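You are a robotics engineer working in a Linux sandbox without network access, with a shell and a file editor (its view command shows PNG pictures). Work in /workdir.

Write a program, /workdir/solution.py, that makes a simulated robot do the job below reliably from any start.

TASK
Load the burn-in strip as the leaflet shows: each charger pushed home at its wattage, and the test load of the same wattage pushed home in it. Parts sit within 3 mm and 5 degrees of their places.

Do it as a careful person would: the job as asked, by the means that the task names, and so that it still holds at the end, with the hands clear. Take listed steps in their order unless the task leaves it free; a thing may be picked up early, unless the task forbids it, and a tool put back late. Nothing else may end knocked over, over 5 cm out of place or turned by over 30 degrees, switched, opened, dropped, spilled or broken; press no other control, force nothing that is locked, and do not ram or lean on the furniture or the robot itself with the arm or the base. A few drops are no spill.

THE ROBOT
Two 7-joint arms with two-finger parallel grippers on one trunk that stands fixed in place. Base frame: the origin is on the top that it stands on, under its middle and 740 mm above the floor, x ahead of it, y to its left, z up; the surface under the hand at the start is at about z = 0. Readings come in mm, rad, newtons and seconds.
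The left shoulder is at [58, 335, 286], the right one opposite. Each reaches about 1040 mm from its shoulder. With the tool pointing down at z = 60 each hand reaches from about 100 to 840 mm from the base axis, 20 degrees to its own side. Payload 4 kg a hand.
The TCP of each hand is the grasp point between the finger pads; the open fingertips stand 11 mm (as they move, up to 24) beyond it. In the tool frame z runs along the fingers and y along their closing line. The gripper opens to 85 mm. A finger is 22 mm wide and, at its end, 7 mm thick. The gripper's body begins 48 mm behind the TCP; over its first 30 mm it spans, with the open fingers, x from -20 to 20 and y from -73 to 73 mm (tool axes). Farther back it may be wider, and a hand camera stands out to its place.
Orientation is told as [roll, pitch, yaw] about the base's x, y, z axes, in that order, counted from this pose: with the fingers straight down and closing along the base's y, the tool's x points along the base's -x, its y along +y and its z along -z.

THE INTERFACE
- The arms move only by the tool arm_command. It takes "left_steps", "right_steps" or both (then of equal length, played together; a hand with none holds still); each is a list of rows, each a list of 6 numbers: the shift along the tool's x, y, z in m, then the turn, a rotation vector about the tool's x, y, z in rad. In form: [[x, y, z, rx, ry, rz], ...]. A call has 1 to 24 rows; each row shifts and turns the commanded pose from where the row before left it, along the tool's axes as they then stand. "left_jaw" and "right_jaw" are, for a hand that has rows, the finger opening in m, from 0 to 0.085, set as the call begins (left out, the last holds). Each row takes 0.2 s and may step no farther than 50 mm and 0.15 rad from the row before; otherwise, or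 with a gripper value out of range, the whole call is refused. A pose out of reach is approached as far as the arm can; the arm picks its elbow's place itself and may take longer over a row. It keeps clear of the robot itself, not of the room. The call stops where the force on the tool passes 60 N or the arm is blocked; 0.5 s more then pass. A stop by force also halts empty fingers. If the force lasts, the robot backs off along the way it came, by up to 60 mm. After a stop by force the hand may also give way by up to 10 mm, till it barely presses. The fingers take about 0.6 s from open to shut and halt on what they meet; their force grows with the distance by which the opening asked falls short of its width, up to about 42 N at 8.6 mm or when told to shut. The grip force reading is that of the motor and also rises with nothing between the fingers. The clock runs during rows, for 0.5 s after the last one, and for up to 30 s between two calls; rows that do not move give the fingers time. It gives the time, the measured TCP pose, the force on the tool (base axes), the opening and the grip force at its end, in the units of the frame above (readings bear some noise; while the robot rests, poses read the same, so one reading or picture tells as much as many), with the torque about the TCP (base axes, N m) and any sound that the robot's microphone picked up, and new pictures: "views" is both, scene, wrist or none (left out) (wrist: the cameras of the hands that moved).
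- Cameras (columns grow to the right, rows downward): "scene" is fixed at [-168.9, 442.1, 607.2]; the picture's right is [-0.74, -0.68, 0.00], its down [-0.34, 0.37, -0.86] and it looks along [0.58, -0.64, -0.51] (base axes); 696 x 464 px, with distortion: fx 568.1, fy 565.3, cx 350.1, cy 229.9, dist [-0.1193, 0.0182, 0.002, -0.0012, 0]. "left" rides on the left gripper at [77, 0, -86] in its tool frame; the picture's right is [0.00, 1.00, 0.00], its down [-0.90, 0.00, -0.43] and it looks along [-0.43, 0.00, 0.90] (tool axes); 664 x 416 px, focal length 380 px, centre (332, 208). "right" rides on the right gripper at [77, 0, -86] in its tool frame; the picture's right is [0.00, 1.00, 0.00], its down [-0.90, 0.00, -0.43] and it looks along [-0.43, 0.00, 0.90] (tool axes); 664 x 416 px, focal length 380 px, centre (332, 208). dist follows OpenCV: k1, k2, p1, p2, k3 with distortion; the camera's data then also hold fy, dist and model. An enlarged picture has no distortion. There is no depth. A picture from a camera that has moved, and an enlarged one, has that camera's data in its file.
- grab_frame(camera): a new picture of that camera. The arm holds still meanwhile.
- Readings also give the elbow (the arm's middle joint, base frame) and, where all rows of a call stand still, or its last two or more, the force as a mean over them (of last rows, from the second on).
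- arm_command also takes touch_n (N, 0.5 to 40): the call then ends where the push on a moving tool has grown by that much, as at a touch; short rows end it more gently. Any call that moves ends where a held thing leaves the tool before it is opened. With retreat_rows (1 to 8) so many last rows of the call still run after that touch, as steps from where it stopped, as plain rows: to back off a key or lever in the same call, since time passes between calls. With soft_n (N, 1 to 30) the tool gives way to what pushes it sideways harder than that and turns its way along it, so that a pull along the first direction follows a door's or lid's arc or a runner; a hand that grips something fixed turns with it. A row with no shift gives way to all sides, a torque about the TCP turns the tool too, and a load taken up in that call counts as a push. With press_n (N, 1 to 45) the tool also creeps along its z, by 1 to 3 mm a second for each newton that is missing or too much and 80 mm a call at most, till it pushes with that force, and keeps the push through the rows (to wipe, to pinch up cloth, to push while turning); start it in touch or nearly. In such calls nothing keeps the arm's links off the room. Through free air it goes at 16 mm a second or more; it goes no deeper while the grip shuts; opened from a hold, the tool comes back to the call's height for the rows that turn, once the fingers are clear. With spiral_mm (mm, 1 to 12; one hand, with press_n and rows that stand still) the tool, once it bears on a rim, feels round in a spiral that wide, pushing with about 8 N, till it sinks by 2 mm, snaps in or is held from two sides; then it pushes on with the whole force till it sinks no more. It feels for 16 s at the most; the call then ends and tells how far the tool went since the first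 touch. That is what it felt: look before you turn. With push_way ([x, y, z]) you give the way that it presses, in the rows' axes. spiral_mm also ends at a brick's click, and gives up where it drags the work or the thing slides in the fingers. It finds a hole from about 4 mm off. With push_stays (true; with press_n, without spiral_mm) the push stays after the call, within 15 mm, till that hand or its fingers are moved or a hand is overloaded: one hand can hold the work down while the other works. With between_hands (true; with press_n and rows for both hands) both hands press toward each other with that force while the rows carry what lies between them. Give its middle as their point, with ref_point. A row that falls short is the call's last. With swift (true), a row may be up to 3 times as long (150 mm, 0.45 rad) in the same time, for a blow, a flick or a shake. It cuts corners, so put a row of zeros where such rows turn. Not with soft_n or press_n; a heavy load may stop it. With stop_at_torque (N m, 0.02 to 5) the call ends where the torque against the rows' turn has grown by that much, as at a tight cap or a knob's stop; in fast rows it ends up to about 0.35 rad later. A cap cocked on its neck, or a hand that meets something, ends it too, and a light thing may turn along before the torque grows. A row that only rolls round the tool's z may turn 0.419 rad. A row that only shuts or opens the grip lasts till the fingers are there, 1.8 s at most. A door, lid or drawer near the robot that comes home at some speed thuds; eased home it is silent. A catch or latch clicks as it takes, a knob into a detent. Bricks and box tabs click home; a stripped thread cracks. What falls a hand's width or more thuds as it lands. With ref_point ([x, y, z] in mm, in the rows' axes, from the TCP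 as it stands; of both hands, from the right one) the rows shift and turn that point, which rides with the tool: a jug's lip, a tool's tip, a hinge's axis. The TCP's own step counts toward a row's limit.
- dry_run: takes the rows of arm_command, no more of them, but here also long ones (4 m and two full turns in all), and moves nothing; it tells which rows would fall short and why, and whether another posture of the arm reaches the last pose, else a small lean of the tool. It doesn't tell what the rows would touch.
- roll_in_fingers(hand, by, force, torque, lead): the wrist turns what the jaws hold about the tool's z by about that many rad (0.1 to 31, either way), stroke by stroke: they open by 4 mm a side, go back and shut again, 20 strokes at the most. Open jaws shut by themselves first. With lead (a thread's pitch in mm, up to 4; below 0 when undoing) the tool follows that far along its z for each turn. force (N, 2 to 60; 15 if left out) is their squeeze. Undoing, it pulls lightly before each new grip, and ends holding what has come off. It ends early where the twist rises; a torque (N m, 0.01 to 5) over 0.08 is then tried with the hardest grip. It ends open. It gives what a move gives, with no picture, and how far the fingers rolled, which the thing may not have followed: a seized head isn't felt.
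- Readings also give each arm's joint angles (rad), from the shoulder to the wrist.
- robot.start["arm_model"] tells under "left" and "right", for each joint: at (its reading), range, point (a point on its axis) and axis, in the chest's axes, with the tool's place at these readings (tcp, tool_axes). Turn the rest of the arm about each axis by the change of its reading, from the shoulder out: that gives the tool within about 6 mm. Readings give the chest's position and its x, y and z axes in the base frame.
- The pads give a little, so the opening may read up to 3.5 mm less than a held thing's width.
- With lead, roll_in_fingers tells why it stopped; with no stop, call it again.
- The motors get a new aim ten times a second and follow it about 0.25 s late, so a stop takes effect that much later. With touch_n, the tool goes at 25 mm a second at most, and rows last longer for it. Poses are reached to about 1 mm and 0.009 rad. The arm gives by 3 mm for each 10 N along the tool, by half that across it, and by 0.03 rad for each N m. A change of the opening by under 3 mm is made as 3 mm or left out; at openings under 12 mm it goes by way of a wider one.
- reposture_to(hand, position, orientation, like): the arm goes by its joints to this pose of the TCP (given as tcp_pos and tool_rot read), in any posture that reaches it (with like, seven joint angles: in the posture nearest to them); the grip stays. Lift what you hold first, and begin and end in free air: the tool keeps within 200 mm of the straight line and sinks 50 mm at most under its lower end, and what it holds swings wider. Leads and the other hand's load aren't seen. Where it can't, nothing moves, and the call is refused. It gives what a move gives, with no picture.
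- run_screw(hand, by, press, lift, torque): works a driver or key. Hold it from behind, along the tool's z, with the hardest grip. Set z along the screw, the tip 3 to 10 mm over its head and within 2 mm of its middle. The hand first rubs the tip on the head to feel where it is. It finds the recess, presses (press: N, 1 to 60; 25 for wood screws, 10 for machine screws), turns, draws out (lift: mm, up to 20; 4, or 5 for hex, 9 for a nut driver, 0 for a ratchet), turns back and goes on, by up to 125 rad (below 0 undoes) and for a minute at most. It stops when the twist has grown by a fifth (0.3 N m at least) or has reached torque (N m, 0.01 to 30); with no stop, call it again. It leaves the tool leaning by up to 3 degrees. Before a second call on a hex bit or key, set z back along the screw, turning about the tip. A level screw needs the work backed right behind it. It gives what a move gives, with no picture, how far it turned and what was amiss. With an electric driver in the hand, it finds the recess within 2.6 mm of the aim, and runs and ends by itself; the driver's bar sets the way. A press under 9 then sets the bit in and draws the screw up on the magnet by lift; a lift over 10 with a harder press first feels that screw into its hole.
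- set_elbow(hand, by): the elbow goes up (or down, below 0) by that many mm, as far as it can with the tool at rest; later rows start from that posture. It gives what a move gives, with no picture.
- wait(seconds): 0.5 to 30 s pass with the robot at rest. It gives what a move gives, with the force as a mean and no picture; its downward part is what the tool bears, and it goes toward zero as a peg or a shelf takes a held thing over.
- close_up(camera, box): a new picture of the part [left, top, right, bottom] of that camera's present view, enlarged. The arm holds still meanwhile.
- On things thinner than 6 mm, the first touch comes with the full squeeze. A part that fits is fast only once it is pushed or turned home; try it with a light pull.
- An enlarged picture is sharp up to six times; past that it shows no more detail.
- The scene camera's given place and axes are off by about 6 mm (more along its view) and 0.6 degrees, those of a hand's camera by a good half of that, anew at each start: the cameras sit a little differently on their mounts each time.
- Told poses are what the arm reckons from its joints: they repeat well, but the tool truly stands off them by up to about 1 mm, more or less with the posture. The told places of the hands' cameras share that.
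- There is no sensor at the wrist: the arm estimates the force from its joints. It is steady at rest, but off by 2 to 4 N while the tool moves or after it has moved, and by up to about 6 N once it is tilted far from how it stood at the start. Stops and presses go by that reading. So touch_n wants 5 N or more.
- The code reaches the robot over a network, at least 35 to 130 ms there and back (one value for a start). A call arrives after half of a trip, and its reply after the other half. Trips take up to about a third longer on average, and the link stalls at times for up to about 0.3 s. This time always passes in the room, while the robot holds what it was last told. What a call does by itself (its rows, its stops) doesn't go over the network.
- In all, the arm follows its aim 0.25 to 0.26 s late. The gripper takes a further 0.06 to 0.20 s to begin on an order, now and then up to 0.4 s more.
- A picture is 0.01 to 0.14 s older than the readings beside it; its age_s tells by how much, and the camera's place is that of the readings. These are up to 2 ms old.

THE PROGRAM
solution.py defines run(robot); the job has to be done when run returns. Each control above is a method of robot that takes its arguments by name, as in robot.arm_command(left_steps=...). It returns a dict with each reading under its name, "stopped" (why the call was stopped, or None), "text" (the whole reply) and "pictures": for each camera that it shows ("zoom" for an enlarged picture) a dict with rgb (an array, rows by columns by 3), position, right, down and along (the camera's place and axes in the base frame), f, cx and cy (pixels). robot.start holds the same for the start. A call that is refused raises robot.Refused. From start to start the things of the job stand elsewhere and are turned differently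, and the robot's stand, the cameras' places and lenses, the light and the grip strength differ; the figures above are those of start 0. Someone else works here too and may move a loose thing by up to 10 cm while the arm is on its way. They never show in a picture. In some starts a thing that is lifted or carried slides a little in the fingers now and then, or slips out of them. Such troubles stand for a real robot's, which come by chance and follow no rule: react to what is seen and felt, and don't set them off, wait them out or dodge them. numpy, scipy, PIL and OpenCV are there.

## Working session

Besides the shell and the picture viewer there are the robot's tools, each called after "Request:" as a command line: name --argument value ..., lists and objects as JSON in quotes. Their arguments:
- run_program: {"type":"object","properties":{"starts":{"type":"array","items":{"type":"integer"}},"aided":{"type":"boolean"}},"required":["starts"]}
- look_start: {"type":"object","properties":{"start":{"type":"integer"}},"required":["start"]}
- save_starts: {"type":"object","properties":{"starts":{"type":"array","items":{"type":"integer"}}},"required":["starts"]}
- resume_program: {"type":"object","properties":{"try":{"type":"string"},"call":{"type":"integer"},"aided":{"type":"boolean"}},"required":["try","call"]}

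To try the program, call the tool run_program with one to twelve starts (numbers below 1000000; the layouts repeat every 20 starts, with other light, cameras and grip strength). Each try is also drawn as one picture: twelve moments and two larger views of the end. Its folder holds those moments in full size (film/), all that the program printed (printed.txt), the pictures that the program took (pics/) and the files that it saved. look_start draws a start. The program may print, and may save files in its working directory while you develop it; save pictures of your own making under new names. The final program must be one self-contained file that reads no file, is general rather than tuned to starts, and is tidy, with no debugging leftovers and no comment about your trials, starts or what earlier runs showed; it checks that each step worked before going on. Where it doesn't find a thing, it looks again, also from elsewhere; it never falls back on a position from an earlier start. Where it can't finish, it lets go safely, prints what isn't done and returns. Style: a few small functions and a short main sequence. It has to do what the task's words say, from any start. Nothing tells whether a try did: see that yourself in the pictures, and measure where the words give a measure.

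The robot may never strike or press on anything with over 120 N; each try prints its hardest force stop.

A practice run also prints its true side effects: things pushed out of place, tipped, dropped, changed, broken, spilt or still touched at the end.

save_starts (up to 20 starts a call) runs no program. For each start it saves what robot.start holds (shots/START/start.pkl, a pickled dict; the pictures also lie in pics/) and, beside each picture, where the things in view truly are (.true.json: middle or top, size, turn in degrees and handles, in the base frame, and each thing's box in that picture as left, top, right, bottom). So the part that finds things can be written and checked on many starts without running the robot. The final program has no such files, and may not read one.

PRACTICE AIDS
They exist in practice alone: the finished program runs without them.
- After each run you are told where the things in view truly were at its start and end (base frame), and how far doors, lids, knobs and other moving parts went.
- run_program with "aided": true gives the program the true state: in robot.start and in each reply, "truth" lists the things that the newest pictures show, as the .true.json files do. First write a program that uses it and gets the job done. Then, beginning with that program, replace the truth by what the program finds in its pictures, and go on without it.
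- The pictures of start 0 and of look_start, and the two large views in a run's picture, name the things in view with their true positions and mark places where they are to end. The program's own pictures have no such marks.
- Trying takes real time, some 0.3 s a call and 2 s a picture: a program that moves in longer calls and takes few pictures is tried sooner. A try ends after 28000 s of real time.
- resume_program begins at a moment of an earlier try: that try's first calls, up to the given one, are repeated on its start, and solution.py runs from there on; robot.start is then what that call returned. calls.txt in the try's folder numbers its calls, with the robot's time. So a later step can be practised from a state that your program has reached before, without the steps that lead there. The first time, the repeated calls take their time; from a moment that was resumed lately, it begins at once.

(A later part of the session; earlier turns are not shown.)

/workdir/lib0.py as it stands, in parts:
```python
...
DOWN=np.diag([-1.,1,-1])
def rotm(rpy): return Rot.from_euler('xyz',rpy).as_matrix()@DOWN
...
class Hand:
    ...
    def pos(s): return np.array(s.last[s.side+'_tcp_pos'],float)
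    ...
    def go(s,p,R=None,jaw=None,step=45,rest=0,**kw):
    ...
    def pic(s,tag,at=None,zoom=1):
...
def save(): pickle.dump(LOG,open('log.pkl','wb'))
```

View /workdir/pics/a.png

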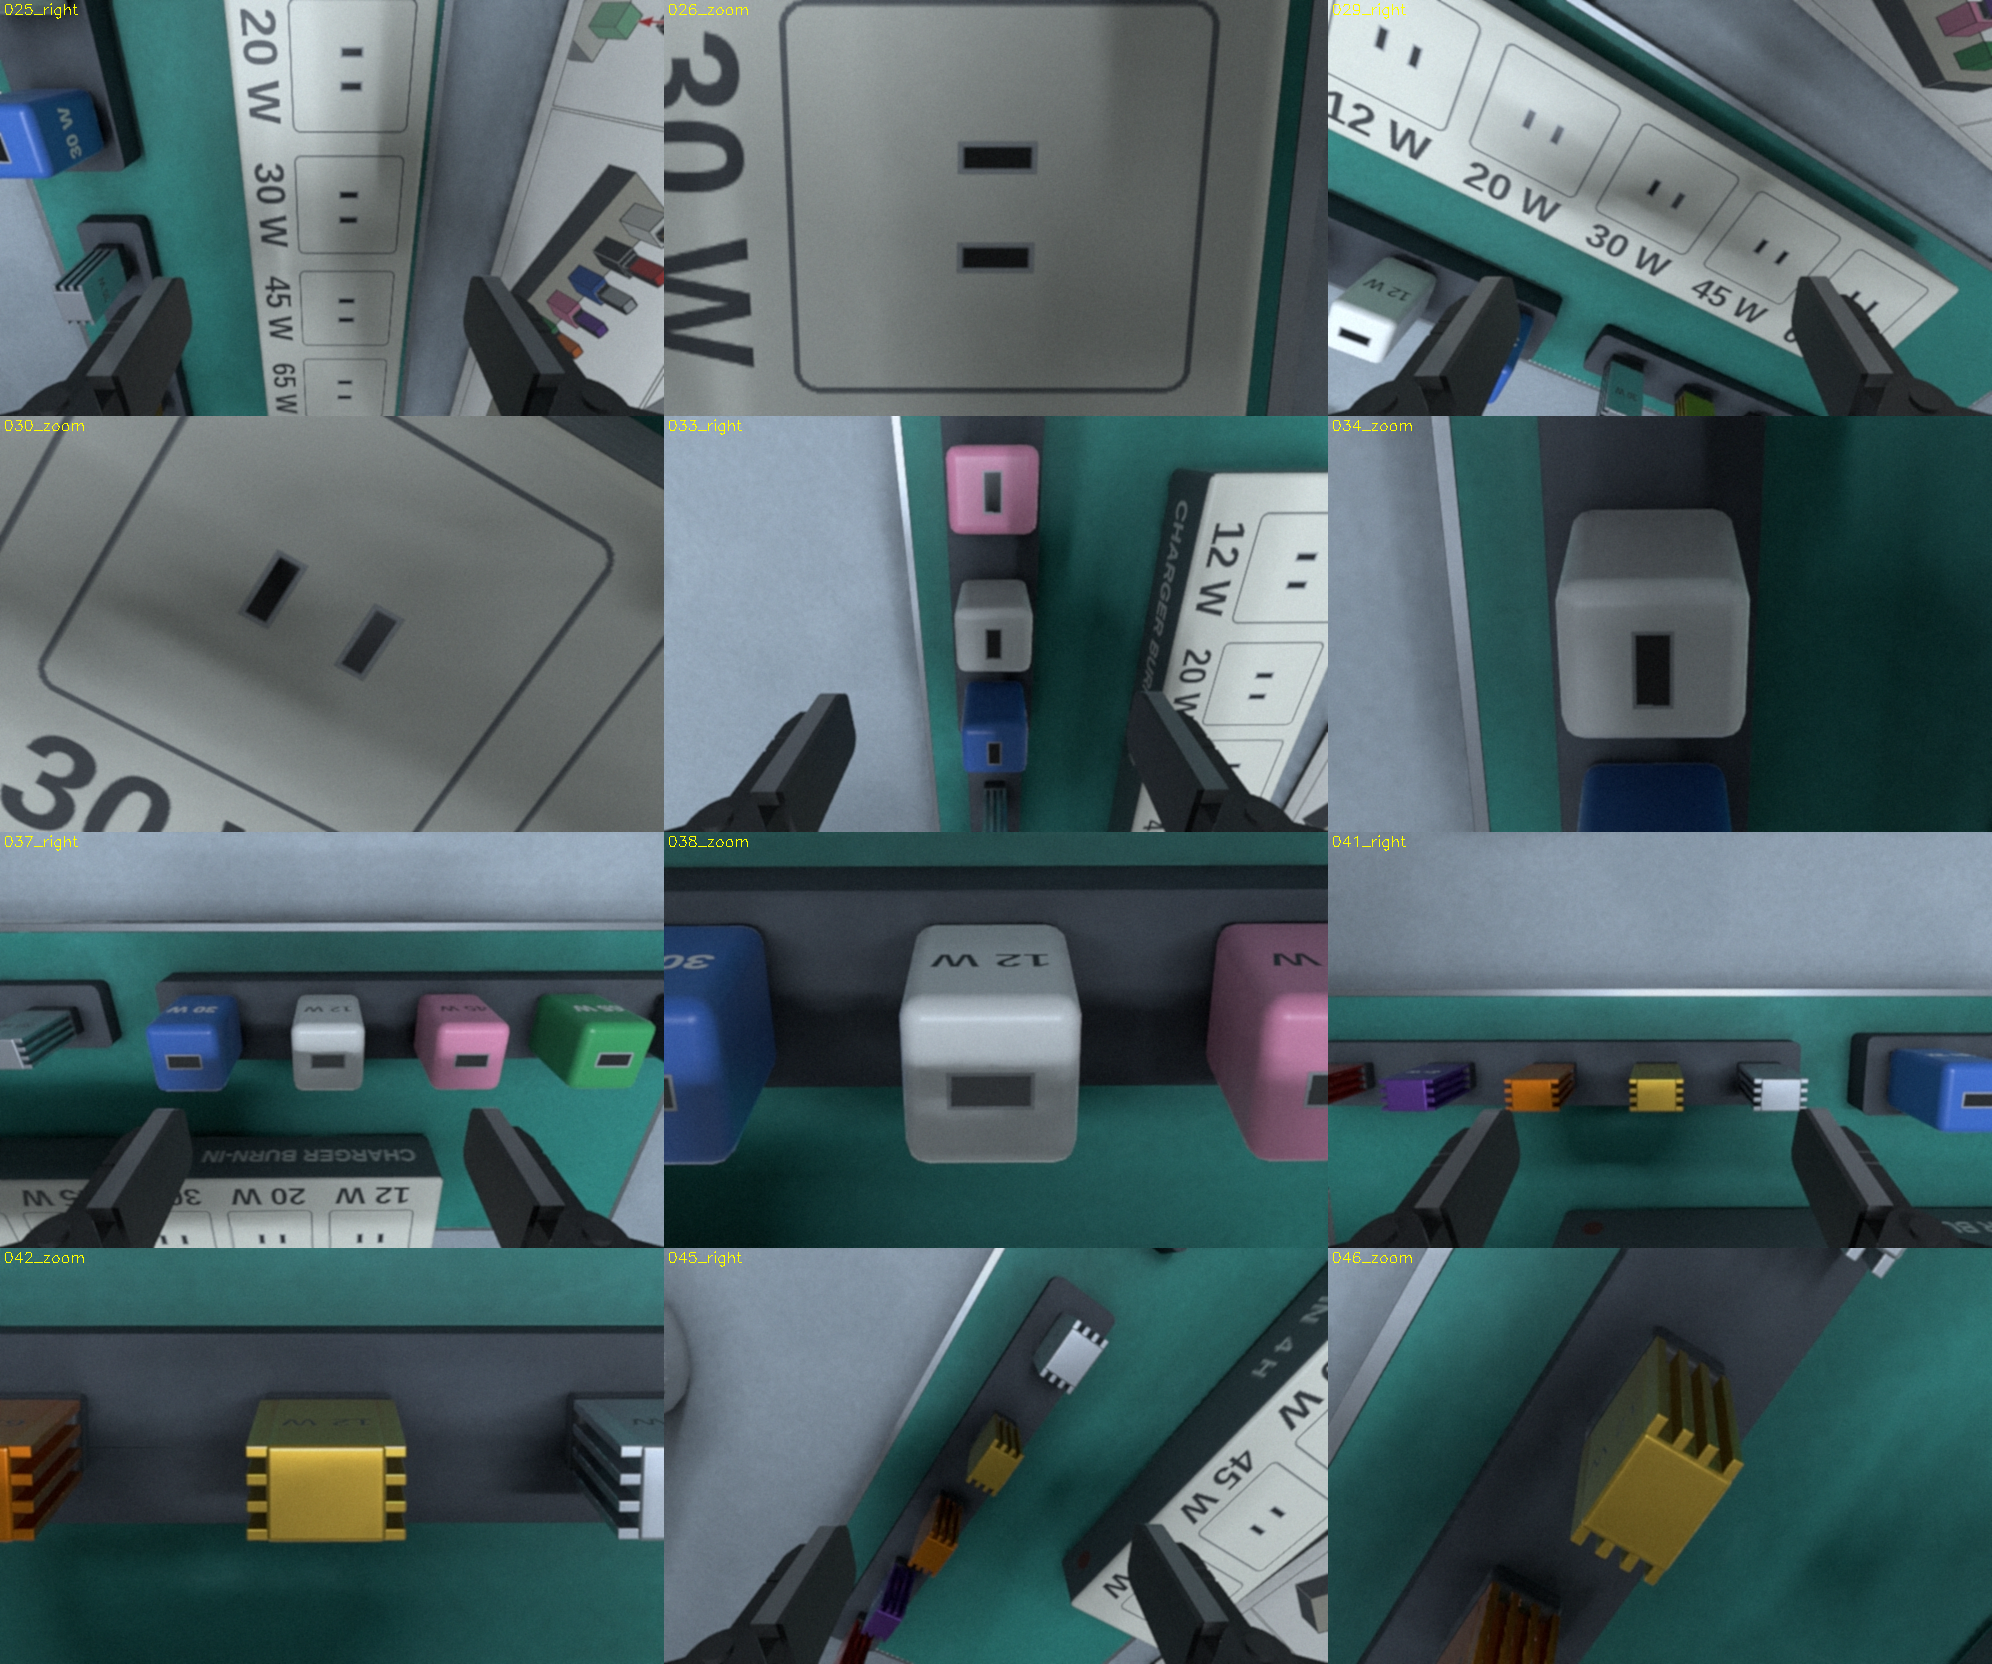

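```bash
cd /workdir; cat > g1.py <<'E'
import pickle,numpy as np,cv2
from lib0 import *
from scipy.optimize import least_squares
L=pickle.load(open('runs/005_start0/log.pkl','rb'))
def camR(p): return np.array([p['right'],p['down'],p['along']],float).T
def proj(p,X,m=np.zeros(6)):
    R=camR(p);c=p['position']+R@m[:3];R=R@Rot.from_rotvec(m[3:]).as_matrix()
    q=(np.atleast_2d(X)-c)@R
    return q[:,:2]/q[:,2:]*p['f']+[p['cx'],p['cy']]
obs=[]
for e in L:
    if e['tag'] not in('strip','s2'):continue
    p=e['pic'];g=cv2.cvtColor(p['rgb'],cv2.COLOR_RGB2GRAY).astype(np.float32)
    for k in range(5):
        X=np.array([397,-150+60*(k-2),54.]);uv=proj(p,X)[0]
        sc=p['f']/np.linalg.norm(X-p['position']);r=int(17*sc)
        if not(r<uv[0]<664-r and r*.8<uv[1]<416-r*.8):continue
        x0,y0=int(uv[0]-r),max(0,int(uv[1]-r));w=g[y0:y0+2*r,x0:x0+2*r]
        ks=int(6*sc)|1
        cl=cv2.morphologyEx(cv2.GaussianBlur(w,(0,0),.7),cv2.MORPH_CLOSE,np.ones((ks,ks)));d=1-w/cl
        n,lab,st,ce=cv2.connectedComponentsWithStats((d>0.25).astype(np.uint8))
        c=[ce[i]+[x0,y0] for i in range(1,n) if 12<st[i,4]/sc**2<45]
        if len(c)==2: obs.append((p,k,np.array(c)+0.5))
        print(e['tag'],k,len(c),np.round(st[1:,4]/sc**2,1))
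def res(v):
    m=v[:6];o=[]
    for p,k,c in obs:
        X=np.array([[v[6]+v[9]*(k-2)*60,v[7]+v[10]*(k-2)+s*v[11],v[8]] for s in(-1,1)]);uv=proj(p,X,m)
        if np.abs(uv-c).sum()>np.abs(uv[::-1]-c).sum():uv=uv[::-1]
        o.append((uv-c).ravel()*np.linalg.norm(X[0]-p['position'])/p['f'])
    return np.concatenate(o)
s=least_squares(res,[0]*6+[397,-150,54,0,60,6.35]);print(s.x,res(s.x).std());print(res(s.x).reshape(-1,4))
np.save('m0.npy',s.x[:6])
m=s.x[:6]
def rect(p,c,z,half,ppm):
    xs=np.arange(-half[0],half[0],1/ppm)+.5/ppm;ys=np.arange(-half[1],half[1],1/ppm)+.5/ppm
    X,Y=np.meshgrid(c[0]-xs,c[1]-ys,indexing='ij');uv=proj(p,np.c_[X.ravel(),Y.ravel(),X.ravel()*0+z],m).reshape(*X.shape,2).astype(np.float32)-.5
    im=cv2.remap(p['rgb'],uv[...,0],uv[...,1],cv2.INTER_CUBIC)[...,::-1].copy()
    for t in np.arange(-half[0],half[0]+1,5): cv2.line(im,(0,int((t+half[0])*ppm)),(8,int((t+half[0])*ppm)),(0,255,255))
    for t in np.arange(-half[1],half[1]+1,5): cv2.line(im,(int((t+half[1])*ppm),0),(int((t+half[1])*ppm),8),(0,255,255))
    return im
ims=[rect(e['pic'],s.x[6:8],54,(30,30),10) for e in L if e['tag']=='s2'][1:3]
ims+=[rect(e['pic'],(262,-55),73,(20,20),15) for e in L if e['tag']=='white']
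ims+=[rect(e['pic'],(262,-254),66,(15,15),20) for e in L if e['tag']=='gold']
cv2.imwrite('pics/a.png',np.vstack([np.hstack(ims[0::2]),np.hstack(ims[1::2])]))
E
python3 g1.py
```

```text
strip 0 2 [30.9 29.3]
strip 1 2 [26.  25.6]
strip 2 2 [25.  24.2  0.4  0.4  0.4]
strip 3 2 [25.2 25.2]
strip 4 2 [30. 30.]
strip 0 2 [34.8 34.8]
strip 1 2 [24.2 24.7]
strip 2 2 [22.8 22.8]
strip 3 2 [24.9 24.6]
strip 4 2 [35.1 34.7]
s2 2 2 [22.5 22.   0.1  0.   0.1  0.   0.   0.1  0.   0.1  0.   0.1  0.   0.   0.   0. ]
strip 0 2 [37.9 38.2]
strip 1 2 [28.4 27.3  3.   1.9]
strip 2 2 [28.4 25.9]
strip 3 2 [26.3 27.1  6.6  1.9]
strip 4 2 [37.  36.2]
s2 2 2 [ 0.   0.  29.  27.8  0.   0.   0.   0.   0.   0.   0.   0.   0.   0.   0.   0.   0.1  0.   0.   0. ]
strip 0 2 [21.2 21.2]
strip 1 2 [19.4 18.8]
strip 2 2 [24.2 22.9]
strip 3 2 [33.7 30.7]
s2 2 2 [ 0.  25.   0.   0.   0.   0.  22.5]
strip 0 1 [  0.4   3.4 115.2  22.9   0.4   3.8]
strip 1 2 [26.3 24.6  6. ]
strip 2 2 [ 1.7 25.1 23.6  0.4]
strip 3 2 [ 0.6 25.2 23.4]
strip 4 2 [27.1 42.9]
s2 2 2 [ 3.1 26.6 22.   1.2]
[   0.685   -1.32     4.459    0.001    0.005   -0.002  396.413 -149.458   54.05    -0.005   60.017    6.346] 0.13052178304098797
[[ 0.139  0.051  0.056 -0.032]
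 [ 0.118  0.09   0.08   0.076]
 [ 0.201 -0.047  0.165 -0.031]
 [ 0.116 -0.203  0.087 -0.117]
 [ 0.048  0.175  0.084  0.116]
 [-0.057 -0.043 -0.053  0.104]
 [-0.016  0.106 -0.05   0.121]
 [-0.12   0.006 -0.144 -0.064]
 [-0.142  0.048 -0.13   0.047]
 [-0.195 -0.062 -0.256  0.125]
 [-0.115 -0.068 -0.093  0.033]
 [-0.006  0.079 -0.01   0.184]
 [ 0.112 -0.057  0.127  0.05 ]
 [ 0.143  0.021  0.075  0.047]
 [ 0.186  0.106  0.072 -0.216]
 [ 0.022 -0.241 -0.05  -0.079]
 [ 0.068 -0.064  0.169  0.172]
 [-0.165 -0.003 -0.075 -0.006]
 [-0.077 -0.026 -0.339 -0.096]
 [-0.12   0.104 -0.202  0.057]
 [-0.166 -0.012 -0.2   -0.103]
 [-0.101  0.003 -0.13   0.016]
 [ 0.229  0.101  0.085  0.2  ]
 [ 0.167  0.012  0.085  0.098]
 [ 0.181 -0.315  0.191 -0.204]
 [-0.319  0.001  0.058 -0.092]
 [ 0.285 -0.224  0.125  0.035]]
```

View /workdir/pics/a.png

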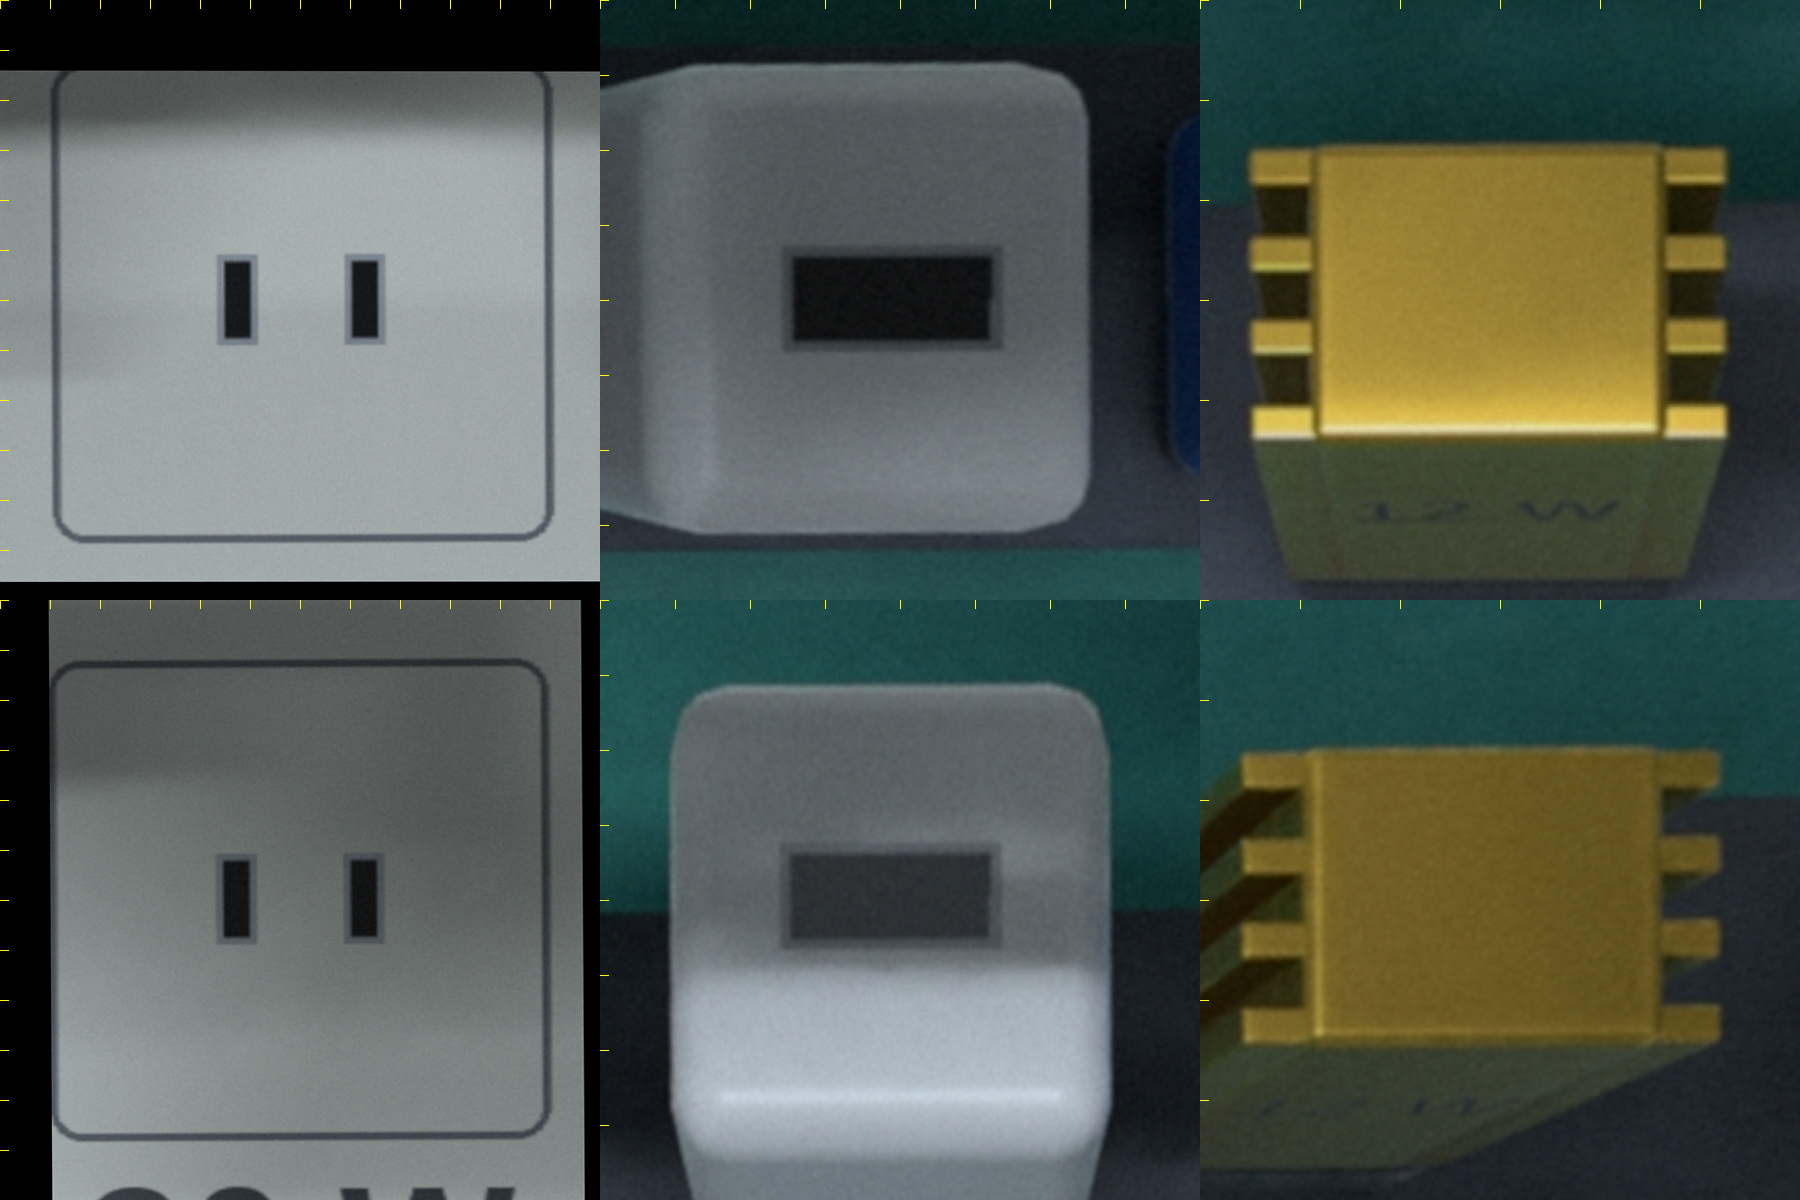

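```bash
cd /workdir; cat lib0.py > solution.py; cat >> solution.py <<'E'
STEPS=[('white','gold'),('black','red'),('blue','silver'),('pink','purple'),('green','orange')]
def tr(r,name):
    for t in r.get('truth') or []:
        if t['name']==name: return t
def run(robot):
    L=Hand(robot,'left');R=Hand(robot,'right')
    print(str(robot.start['truth'])[:300])
    L.go([350,450,330])
    R.go([330,-150,300],[0,0,0]);r=R.pic('all')
    T=r['truth']; T=T['things'] if isinstance(T,dict) else T
    c=np.array([t for t in T if 'strip' in t['name']][0]['centre'])
    Y=dict(black=275,green=215,pink=155,white=95,blue=35,silver=-48,gold=-104,orange=-160,purple=-216,red=-272)
    def truth(r,n):
        T=r['truth']; T=T['things'] if isinstance(T,dict) else T
        print('   TRUE',[(t['name'],t['centre'],t['yaw'],t['tilt']) for t in T if t['name'].startswith(n+' ') and 'shirt' not in t['name']])
    for k,pair in enumerate(STEPS):
        for j,n in enumerate(pair):
            print('=====',n)
            top=np.array([c[0]-126,c[1]+Y[n],[73,66][j]]);sock=np.array([c[0]+8,c[1]+120-60*k,[54,96][j]])
            d=top[:2]-[58,-334]
            if j==0:
                t=np.arcsin(max(0,np.sqrt(max(0,250**2-d[0]**2))-d[1])/309); ori=Rot.from_euler('zx',[-np.pi/2,-t]).as_matrix()@DOWN
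            else:
                t=np.arcsin(max(0,np.sqrt(max(0,260**2-d[1]**2))-d[0])/309); ori=rotm([0,t,0])
            H=[58,51][j];up=np.array([0,0,1.]);way=(ori.T@-up).tolist()
            g=top+ori[:,2]*0-[0,0,2]
            R.go([*top[:2],170],ori,jaw=[52,42][j])
            R.go(g+50*up,rest=2);R.pic(n+'_pre',top,2.5)
            R.go(g,step=20,rest=1)
            R.go(g,jaw=0);R.pic(n+'_grip',top-10*up,2)
            R.go(g+25*up,step=5,rest=2)
            R.go([*top[:2],sock[2]+H+45]);
            hov=sock+(H-2+40)*up
            R.go(hov,rest=2);truth(R.pic(n+'_hand',R.pos-8*up,2),n);R.pic(n+'_wide')
            R.go(hov-36*up,step=15,rest=2)
            R.go(R.cp,press_n=35,spiral_mm=4,push_way=way);truth(R.pic(n+'_in',R.pos-8*up,2),n)
            print('   short of home',R.pos[2]-(sock[2]+[42,39][j]-2))
            R.go(R.cp,jaw=[48,38][j]);
            R.go(R.cp+60*up,step=20,rest=1);truth(R.pic(n+'_done',sock+30*up,2),n)
    save()
E
```

```text
(no output)
```

Request:
run_program --starts '[0]' --aided true

```text
start 0: the program ran to its end; ended at 253 s after 173 calls; force stops 1, the hardest at 122 N; side effects: none; picture: runs/006_start0/film.png
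truly, at the start (base frame, mm): white charger middle [262.0, -55.0, 44.0], turned -90.0 degrees; gold test load middle [262.0, -254.0, 41.0], turned -90.0 degrees; black charger middle [262.0, 125.0, 44.0], turned -90.0 degrees; red test load middle [262.0, -422.0, 41.0], turned -90.0 degrees; blue charger middle [262.0, -115.0, 44.0], turned -90.0 degrees; silver test load middle [262.0, -198.0, 41.0], turned -90.0 degrees; pink charger middle [262.0, 5.0, 44.0], turned -90.0 degrees; purple test load middle [262.0, -366.0, 41.0], turned -90.0 degrees; green charger middle [262.0, 65.0, 44.0], turned -90.0 degrees; orange test load middle [262.0, -310.0, 41.0], turned -90.0 degrees; burn-in leaflet middle [588.0, -238.0, 133.0], turned -93.0 degrees; burn-in strip middle [388.0, -150.0, 33.0], turned -90.0 degrees; burn-in pallet middle [330.0, -150.0, 16.0], turned -90.0 degrees; blue t-shirt middle [306.0, 453.0, 44.0], its own corners (two of the hem, then the upper outer ends) [[213.0, 445.0, 3.0], [317.0, 471.0, 2.0], [226.0, 328.0, 12.0], [239.0, 512.0, 1.0]], the middle of its top edge [416.0, 422.0, 4.0], 12% lying open; parts bin middle [625.0, -600.0, 63.0], turned -90.0 degrees
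truly, at the end (base frame, mm): white charger middle [412.0, -97.0, 67.0], turned -85.0 degrees; gold test load middle [413.0, -98.0, 113.0], turned -85.0 degrees; black charger middle [418.0, -157.0, 67.0], turned -85.0 degrees; red test load middle [418.0, -157.0, 113.0], turned -84.0 degrees; blue charger middle [423.0, -216.0, 68.0], turned -85.0 degrees; silver test load middle [423.0, -215.0, 114.0], turned -85.0 degrees; pink charger middle [428.0, -276.0, 68.0], turned -85.0 degrees; purple test load middle [430.0, -277.0, 114.0], turned -86.0 degrees; green charger middle [393.0, -251.0, 83.0], turned -96.0 degrees; orange test load middle [315.0, -234.0, 20.0], turned 163.0 degrees; burn-in strip middle [414.0, -217.0, 33.0], turned -85.0 degrees; burn-in leaflet middle [588.0, -238.0, 133.0], turned -93.0 degrees; burn-in pallet middle [330.0, -150.0, 16.0], turned -90.0 degrees; blue t-shirt middle [306.0, 453.0, 44.0], its own corners (two of the hem, then the upper outer ends) [[213.0, 445.0, 3.0], [317.0, 471.0, 2.0], [226.0, 328.0, 12.0], [239.0, 512.0, 1.0]], the middle of its top edge [416.0, 422.0, 4.0], 12% lying open; parts bin middle [625.0, -600.0, 63.0], turned -90.0 degrees
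ps so far: 1, the hardest at 122 N']
   TRUE [('green charger', [390.0, -253.0, 92.0], -93.0, 0)]
   short of home 25.200000000000003
go cmd [ 390.5 -253.5  119.2] err [-1.3  0.1 -0.5] [-2.  2. -2.] F [-2.8, -0.5, -1.1] o 48.0 0.0 None t 217.3 [-0.13  0.4  -0.45  2.13  0.28  0.66  1.  ]
go cmd [ 390.5 -253.5  179.2] err [ 0.5  2.6 -3.3] [6. 6. 7.] F [-0.3, -1.0, -0.9] o 48.3 0.0 None t 218.7 [-0.2   0.3  -0.52  2.03  0.18  0.86  1.1 ]
   TRUE [('green charger', [390.0, -253.0, 83.0], -96.0, 0)]
===== orange
go cmd [ 262. -310.  170.] err [ 1.1  2.  -3.1] [12.  1.  5.] F [-0.4, 0.1, -0.8] o 42.4 0.0 None t 221.7 [-0.74  0.21 -0.93  2.27  0.16  0.93  2.85]
go cmd [ 262. -310.  114.] err [ 0.3  2.3 -3.3] [10.  3.  3.] F [-1.2, 0.1, -1.0] o 42.4 0.1 None t 223.1 [-0.58  0.38 -0.81  2.36  0.35  0.72  2.64]
go cmd [ 262. -310.   64.] err [ 0.5  3.3 -3.4] [10.  3.  3.] F [-0.7, -0.4, 0.9] o 42.4 0.0 None t 224.5 [-0.41  0.53 -0.64  2.43  0.54  0.53  2.46]
go cmd [ 262. -310.   64.] err [-0.3  1.  -3.1] [2. 3. 2.] F [-1.1, -5.1, -2.0] o 24.0 41.7 None t 226.2 [-0.4   0.52 -0.63  2.43  0.55  0.53  2.45]
go cmd [ 262. -310.   89.] err [ 0.6  2.7 -3.3] [10.  1.  3.] F [-0.4, -0.6, -2.6] o 24.0 41.3 None t 228.2 [-0.5   0.46 -0.74  2.4   0.44  0.62  2.54]
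go cmd [ 262. -310.  192.] err [ 0.7  1.7 -3.6] [7. 6. 4.] F [-0.7, -1.2, -2.6] o 24.0 41.7 None t 229.4 [-0.83  0.16 -0.99  2.22  0.12  1.02  2.91]
go cmd [ 396. -270.  185.] err [ 1.3  2.3 -4.6] [7. 6. 4.] F [-1.5, -0.2, -1.1] o 24.0 42.2 None t 231.2 [-0.45  0.52 -0.86  1.84  0.34  1.14  2.6 ]
   TRUE [('orange test load', [397.0, -268.0, 162.0], -90.0, 0)]
go cmd [ 396. -270.  149.] err [6.9 2.1 7.2] [  3. -15.   1.] F [3.2, -4.8, 23.5] o 24.0 41.4 None t 232.9 [-0.43  0.55 -0.83  1.88  0.39  1.06  2.56]
go cmd [ 396. -270.  149.] err [ 6.7 -1.4  6.2] [ 5. -3. 22.] F [2.4, -1.4, 6.9] o 24.0 41.6 None t 249.6 [-0.44  0.56 -0.84  1.87  0.39  1.08  2.58]
['the right tool went since the first touch: [0.0, -3.4, -0.9]', 'stops so far: 1, the hardest at 122 N']
   TRUE [('orange test load', [403.0, -271.0, 136.0], -89.0, 0)]
   short of home 22.19999999999999
go cmd [ 402.7 -271.4  155.2] err [-0.1  0.  -0.1] [0. 0. 0.] F [-0.4, -0.2, -2.8] o 37.6 0.0 None t 251.1 [-0.44  0.56 -0.84  1.87  0.4   1.08  2.58]
go cmd [ 402.7 -271.4  215.2] err [-2.3 -0.1 -3.2] [7. 6. 1.] F [-1.6, 0.8, -0.1] o 37.6 0.1 None t 252.5 [-0.49  0.48 -0.9   1.79  0.31  1.23  2.65]
   TRUE [('orange test load', [315.0, -234.0, 20.0], 163.0, 90)]
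```

```bash
cd /workdir; sed -e 's/ t [0-9.]* \[.*//' runs/006_start0/printed.txt | cut -c1-170 | sed -n '4,45p;112,148p'
```

```text
===== white
go cmd [262. -55. 170.] err [0.  0.  0.7] [-2.  3. -5.] F [-1.0, -0.8, -0.1] o 52.0 0.0 None
go cmd [262. -55. 121.] err [-0.7 -0.6  0.8] [ 0.  3. -3.] F [-1.0, -1.6, 0.6] o 52.0 0.1 None
go cmd [262. -55.  71.] err [-1.2 -0.1  0.7] [ 0.  3. -3.] F [1.7, -0.2, -0.7] o 52.0 0.0 None
go cmd [262. -55.  71.] err [-0.8  0.2  0.6] [ 0.  3. -2.] F [-1.0, 0.4, -0.7] o 32.0 41.3 None
go cmd [262. -55.  96.] err [-0.6  0.1  0.3] [ 0.  3. -3.] F [-1.0, 1.7, -1.8] o 32.0 41.9 None
go cmd [262. -55. 157.] err [-0.6  0.4  0.6] [ 0.  4. -1.] F [0.4, 0.9, -0.9] o 32.0 41.6 None
go cmd [396. -30. 150.] err [-0.2 -0.4 -0.5] [ 0.  2. -3.] F [-1.6, -1.0, -2.3] o 32.0 41.4 None
   TRUE [('white charger', [396.0, -30.0, 122.0], -90.0, 0)]
go cmd [396. -30. 114.] err [-0.5 -0.8  0.5] [ 0.  4. -3.] F [-1.4, 1.6, -0.7] o 32.0 41.7 None
go cmd [396. -30. 114.] err [  0.3  -0.2 -19.6] [ 4.  7. -3.] F [-1.1, 0.2, -0.7] o 32.0 41.9 stopped in row 1 (right hand): it sank and bears again, or is held from two 
['the right tool went since the first touch: [0.4, -0.1, -11.4]', 'heard: snap', 'stopped in row 1 (right hand): it sank and bears again, or is held from two sides; the c
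   TRUE [('white charger', [396.0, -30.0, 67.0], -90.0, 0)]
   short of home 0.4000000000000057
go cmd [396.3 -30.2  94.4] err [ 0.   0.  -0.1] [0. 0. 0.] F [-1.2, 0.8, -1.4] o 48.0 0.1 None
go cmd [396.3 -30.2 154.4] err [ 0.1 -0.1 -0.2] [-1. -2. -1.] F [-2.1, -0.4, -0.8] o 48.0 0.1 None
   TRUE [('white charger', [396.0, -30.0, 67.0], -90.0, 0)]
===== gold
go cmd [ 262. -254.  170.] err [ 0.4 -0.1 -0.2] [ 2. -1. -0.] F [1.1, 1.1, -2.5] o 41.9 0.0 None
go cmd [ 262. -254.  114.] err [-0.4  0.5 -0.3] [ 0.  0. -3.] F [0.4, -1.2, 1.5] o 41.9 0.1 None
go cmd [ 262. -254.   64.] err [-0.4  0.6 -0.5] [-2.  2. -3.] F [-2.6, -1.3, -0.4] o 41.9 0.0 None
go cmd [ 262. -254.   64.] err [-0.4  0.5 -0.4] [-2.  0. -2.] F [-2.6, -1.3, -0.5] o 24.0 41.8 None
go cmd [ 262. -254.   89.] err [-0.5  0.2  0. ] [ 0.  0. -2.] F [-0.1, -1.0, -1.6] o 24.0 41.7 None
go cmd [ 262. -254.  192.] err [-0.7  0.   0.3] [-2.  2. -3.] F [-2.0, -0.9, -0.5] o 24.0 41.6 None
go cmd [396. -30. 185.] err [ 0.5 -0.2 -0.5] [-2.  2. -3.] F [-0.5, 0.3, 0.9] o 24.0 41.4 None
   TRUE [('gold test load', [397.0, -30.0, 162.0], -90.0, 0)]
go cmd [396. -30. 149.] err [ 0.4 -0.8 -0.1] [-2.  2. -3.] F [-0.8, -1.0, -1.9] o 24.0 42.1 None
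go cmd [396. -30. 149.] err [ -0.8   0.2 -13.7] [-3. -5. -2.] F [-2.7, -0.8, -0.6] o 24.0 41.7 stopped in row 1 (right hand): it sank and bears again, or is held from two
['the right tool went since the first touch: [-1.6, 0.5, -9.2]', 'heard: snap', 'stopped in row 1 (right hand): it sank and bears again, or is held from two sides; the co
   TRUE [('gold test load', [396.0, -30.0, 113.0], -90.0, 0)]
   short of home 2.3000000000000114
go cmd [395.2 -29.8 135.3] err [ 0.   0.1 -0.1] [0. 0. 0.] F [-2.6, -0.5, -1.4] o 37.6 0.0 None
go cmd [395.2 -29.8 195.3] err [ 0.  -0.1 -0.2] [0. 0. 0.] F [-0.5, -1.3, -1.2] o 37.6 0.0 None
   TRUE [('gold test load', [396.0, -30.0, 113.0], -90.0, 0)]
===== black
go cmd [262. 125. 170.] err [ 0.   0.4 -0.4] [-2.  3. -3.] F [-0.1, -0.4, -2.0] o 52.8 0.1 None
go cmd [262. 125. 121.] err [ 0.2  0.1 -0.2] [ 0.  2. -2.] F [0.1, 0.7, -1.5] o 52.8 0.1 None
go cmd [262. 125.  71.] err [-0.1  0.2 -0.8] [-2.  2. -2.] F [-0.2, -0.2, 0.1] o 52.8 0.0 None
go cmd [262. 125.  71.] err [ 0.1  0.2 -0.7] [ 0.  2. -2.] F [-0.5, 0.2, -0.5] o 32.0 41.5 None
go cmd [262. 125.  96.] err [ 0.4  0.4 -0.2] [ 0.  2. -2.] F [-1.4, -1.2, -0.6] o 32.0 41.0 None
go cmd [262. 125. 157.] err [ 0.7 -0.1 -0.4] [ 0.  2. -2.] F [-2.3, 0.9, -1.7] o 32.0 42.3 None
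go cmd [396. -90. 150.] err [ 0.3  0.4 -0.1] [-2.  2. -2.] F [-0.5, -1.5, -1.6] o 32.0 42.0 None
go cmd [262.   5. 157.] err [-0.9 -0.3  0.7] [ 2.  2. -0.] F [-2.0, -0.7, -2.4] o 32.0 41.3 None
go cmd [ 396. -210.  150.] err [-0.3 -0.5 -0.8] [ 2. -0. -0.] F [-0.1, 1.0, -0.9] o 32.0 41.5 None
   TRUE [('pink charger', [395.0, -209.0, 121.0], -90.0, 1)]
go cmd [ 396. -210.  114.] err [-0.6  0.3 -0.8] [ 2. -0. -0.] F [-1.1, -2.3, -1.7] o 32.0 42.0 None
go cmd [ 396. -210.  114.] err [  2.2   0.2 -18.8] [-14.   0.  -8.] F [1.7, 0.5, 2.7] o 32.0 41.5 stopped in row 1 (right hand): it sank and bears again, or is held from 
['the right tool went since the first touch: [2.7, -0.2, -16.1]', 'heard: snap', 'stopped in row 1 (right hand): it sank and bears again, or is held from two sides; the c
   TRUE [('pink charger', [398.0, -209.0, 67.0], -91.0, 0)]
   short of home 1.2000000000000028
go cmd [ 398.2 -209.8   95.2] err [ 0.1 -0.2  0. ] [ 6.  7. -1.] F [0.5, -1.7, 0.5] o 48.3 0.1 None
go cmd [ 398.2 -209.8  155.2] err [ 0.1 -0.7 -0.1] [7. 3. 7.] F [0.2, 1.2, -3.1] o 48.3 0.0 None
   TRUE [('pink charger', [398.0, -209.0, 67.0], -91.0, 0)]
===== purple
go cmd [ 262. -366.  170.] err [ 1.3 -1.4 -0.9] [12.  0.  5.] F [-1.6, -1.4, -3.0] o 42.4 0.0 None
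go cmd [ 262. -366.  114.] err [ 0.5 -0.9 -1.3] [11.  4.  3.] F [-0.7, -1.4, -0.4] o 42.4 0.2 None
go cmd [ 262. -366.   64.] err [ 0.2 -0.6 -1. ] [11.  4.  3.] F [-1.7, -1.9, -1.3] o 42.4 0.1 None
go cmd [ 262. -366.   64.] err [ 0.1 -0.7 -1. ] [11.  4.  3.] F [-1.8, -1.9, -1.3] o 24.0 41.4 None
go cmd [ 262. -366.   89.] err [ 0.7 -0.7 -1. ] [10.  2.  3.] F [-0.7, -1.1, -2.8] o 24.0 41.2 None
go cmd [ 262. -366.  192.] err [ 0.8 -1.2 -0.7] [12.  4.  2.] F [0.2, -0.5, -1.9] o 24.0 41.8 None
go cmd [ 396. -210.  185.] err [-0.2 -0.8 -0.5] [ 7. -1.  2.] F [-0.6, -1.4, 0.2] o 24.0 42.0 None
   TRUE [('purple test load', [396.0, -211.0, 161.0], -90.0, 1)]
go cmd [ 396. -210.  149.] err [-0.2 -0.6  0. ] [ 7. -1.  2.] F [-1.6, -1.9, -0.5] o 24.0 41.7 None
go cmd [ 396. -210.  149.] err [  1.8   0.7 -13.2] [ 1.  9. -0.] F [-3.6, 0.6, 2.3] o 24.0 41.8 stopped in row 1 (right hand): it sank and bears again, or is held from tw
['the right tool went since the first touch: [2.0, 1.0, -9.1]', 'heard: snap', 'stopped in row 1 (right hand): it sank and bears again, or is held from two sides; the com
   TRUE [('purple test load', [398.0, -210.0, 113.0], -90.0, 0)]
   short of home 2.8000000000000114
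go cmd [ 397.8 -209.3  135.8] err [ 0.1  0.  -0.1] [0. 0. 0.] F [-3.1, 0.6, 1.2] o 37.6 0.1 None
go cmd [ 397.8 -209.3  195.8] err [0.1 0.5 0.4] [-0. -2.  0.] F [-0.4, -2.4, -2.6] o 37.6 0.1 None
   TRUE [('purple test load', [398.0, -210.0, 113.0], -90.0, 0)]
===== green
go cmd [262.  65. 170.] err [-0.3  0.1  0. ] [-2.  4. -2.] F [0.5, 0.6, -1.9] o 52.8 0.0 None
go cmd [262.  65. 121.] err [-0.6 -0.2 -0.1] [ 0.  4. -0.] F [-1.4, -0.6, 0.8] o 52.8 0.0 None
go cmd [262.  65.  71.] err [-0.3  0.1 -0.6] [ 0.  4. -0.] F [-0.9, 0.3, 0.2] o 52.8 0.1 None
go cmd [262.  65.  71.] err [-0.2 -0.1  0.1] [ 0.  4. -0.] F [0.9, 0.1, -1.2] o 32.0 41.7 None
go cmd [262.  65.  96.] err [-0.3 -0.2  0. ] [ 0.  4. -0.] F [-0.9, 0.2, -1.9] o 32.0 41.8 None
go cmd [262.  65. 157.] err [-0.2 -0.2  0.5] [ 0.  4. -0.] F [-1.1, -1.2, -1.2] o 32.0 41.6 None
go cmd [ 396. -270.  150.] err [-14.2  40.1   4.2] [ 4. -4. 21.] F [-1.7, -0.8, -0.3] o 32.0 41.6 stopped in row 10 (right hand): the force on the tool passed its limit a
['stops so far: 1, the hardest at 122 N', 'stopped in row 10 (right hand): the force on the tool passed its limit at 122 N (the readings are from after the stop); the com
```

View /workdir/runs/006_start0/film.png

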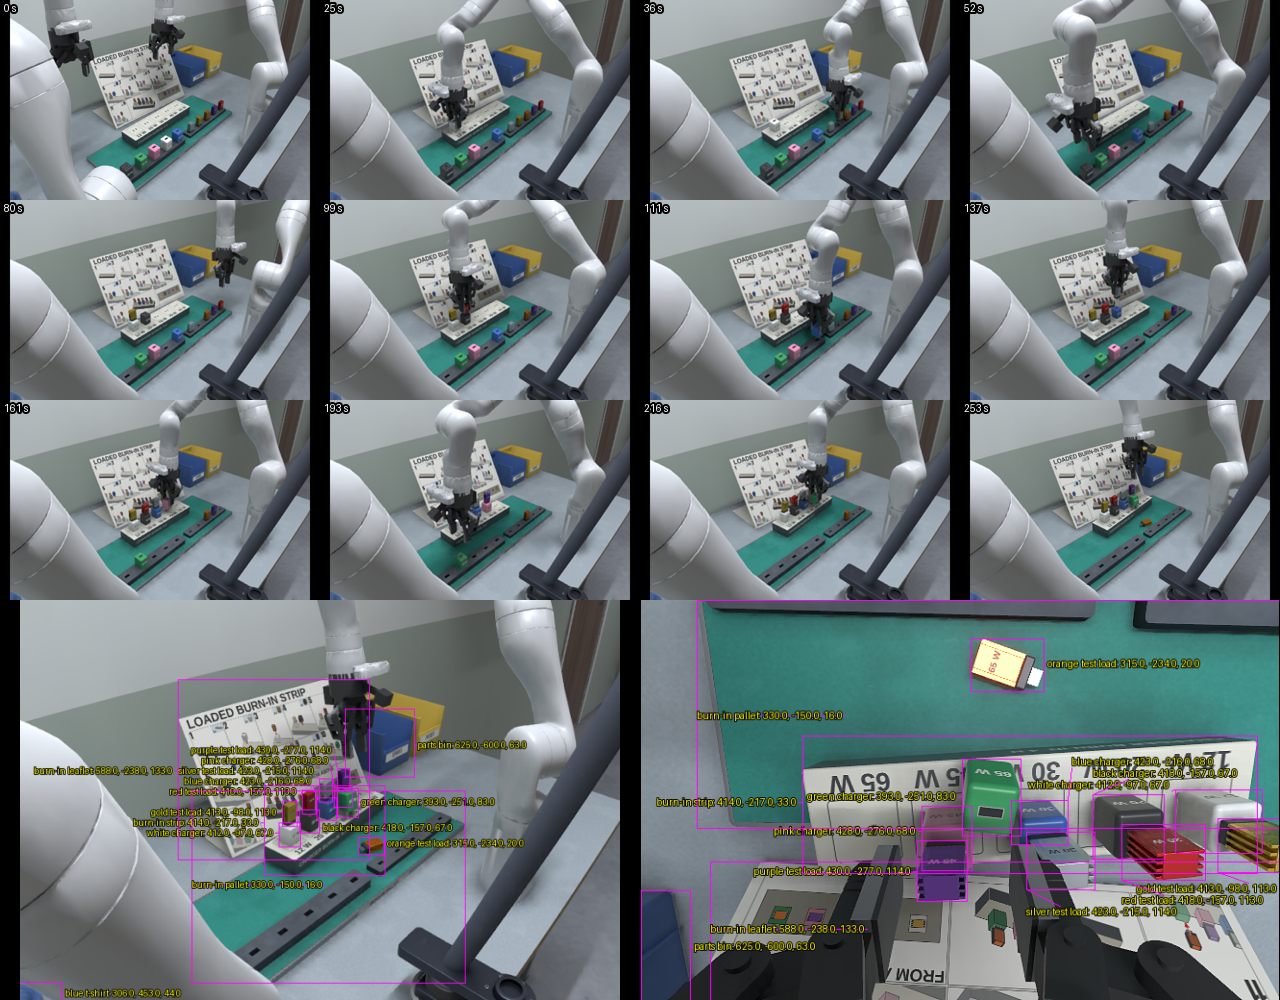

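```bash
cd /workdir; cat > lm.py <<'E'
import sys,pickle,cv2,numpy as np,re
def sheet(ims,out,cols,k=1.0):
    ims=[cv2.resize(i,None,fx=k,fy=k,interpolation=cv2.INTER_AREA) for i in ims]
    while len(ims)%cols: ims.append(np.zeros_like(ims[0]))
    cv2.imwrite(out,np.vstack([np.hstack(ims[i:i+cols]) for i in range(0,len(ims),cols)]))
if __name__=='__main__':
    pat,cols,k=sys.argv[1],int(sys.argv[2]),float(sys.argv[3]);ims=[]
    for f in sys.argv[4:]:
        for e in pickle.load(open(f,'rb')):
            if re.search(pat,e['tag']):
                i=e['pic']['rgb'][...,::-1].copy();cv2.putText(i,f.split('/')[1][4:]+' '+e['tag'],(3,22),0,0.8,(0,255,255),2);ims.append(i)
    sheet(ims,'pics/a.png',cols,k)
E
python3 lm.py '(white|gold|black|red|silver|purple)_(grip|hand|wide|done)' 4 0.66 runs/006_start0/log.pkl
```

```text
(no output)
```

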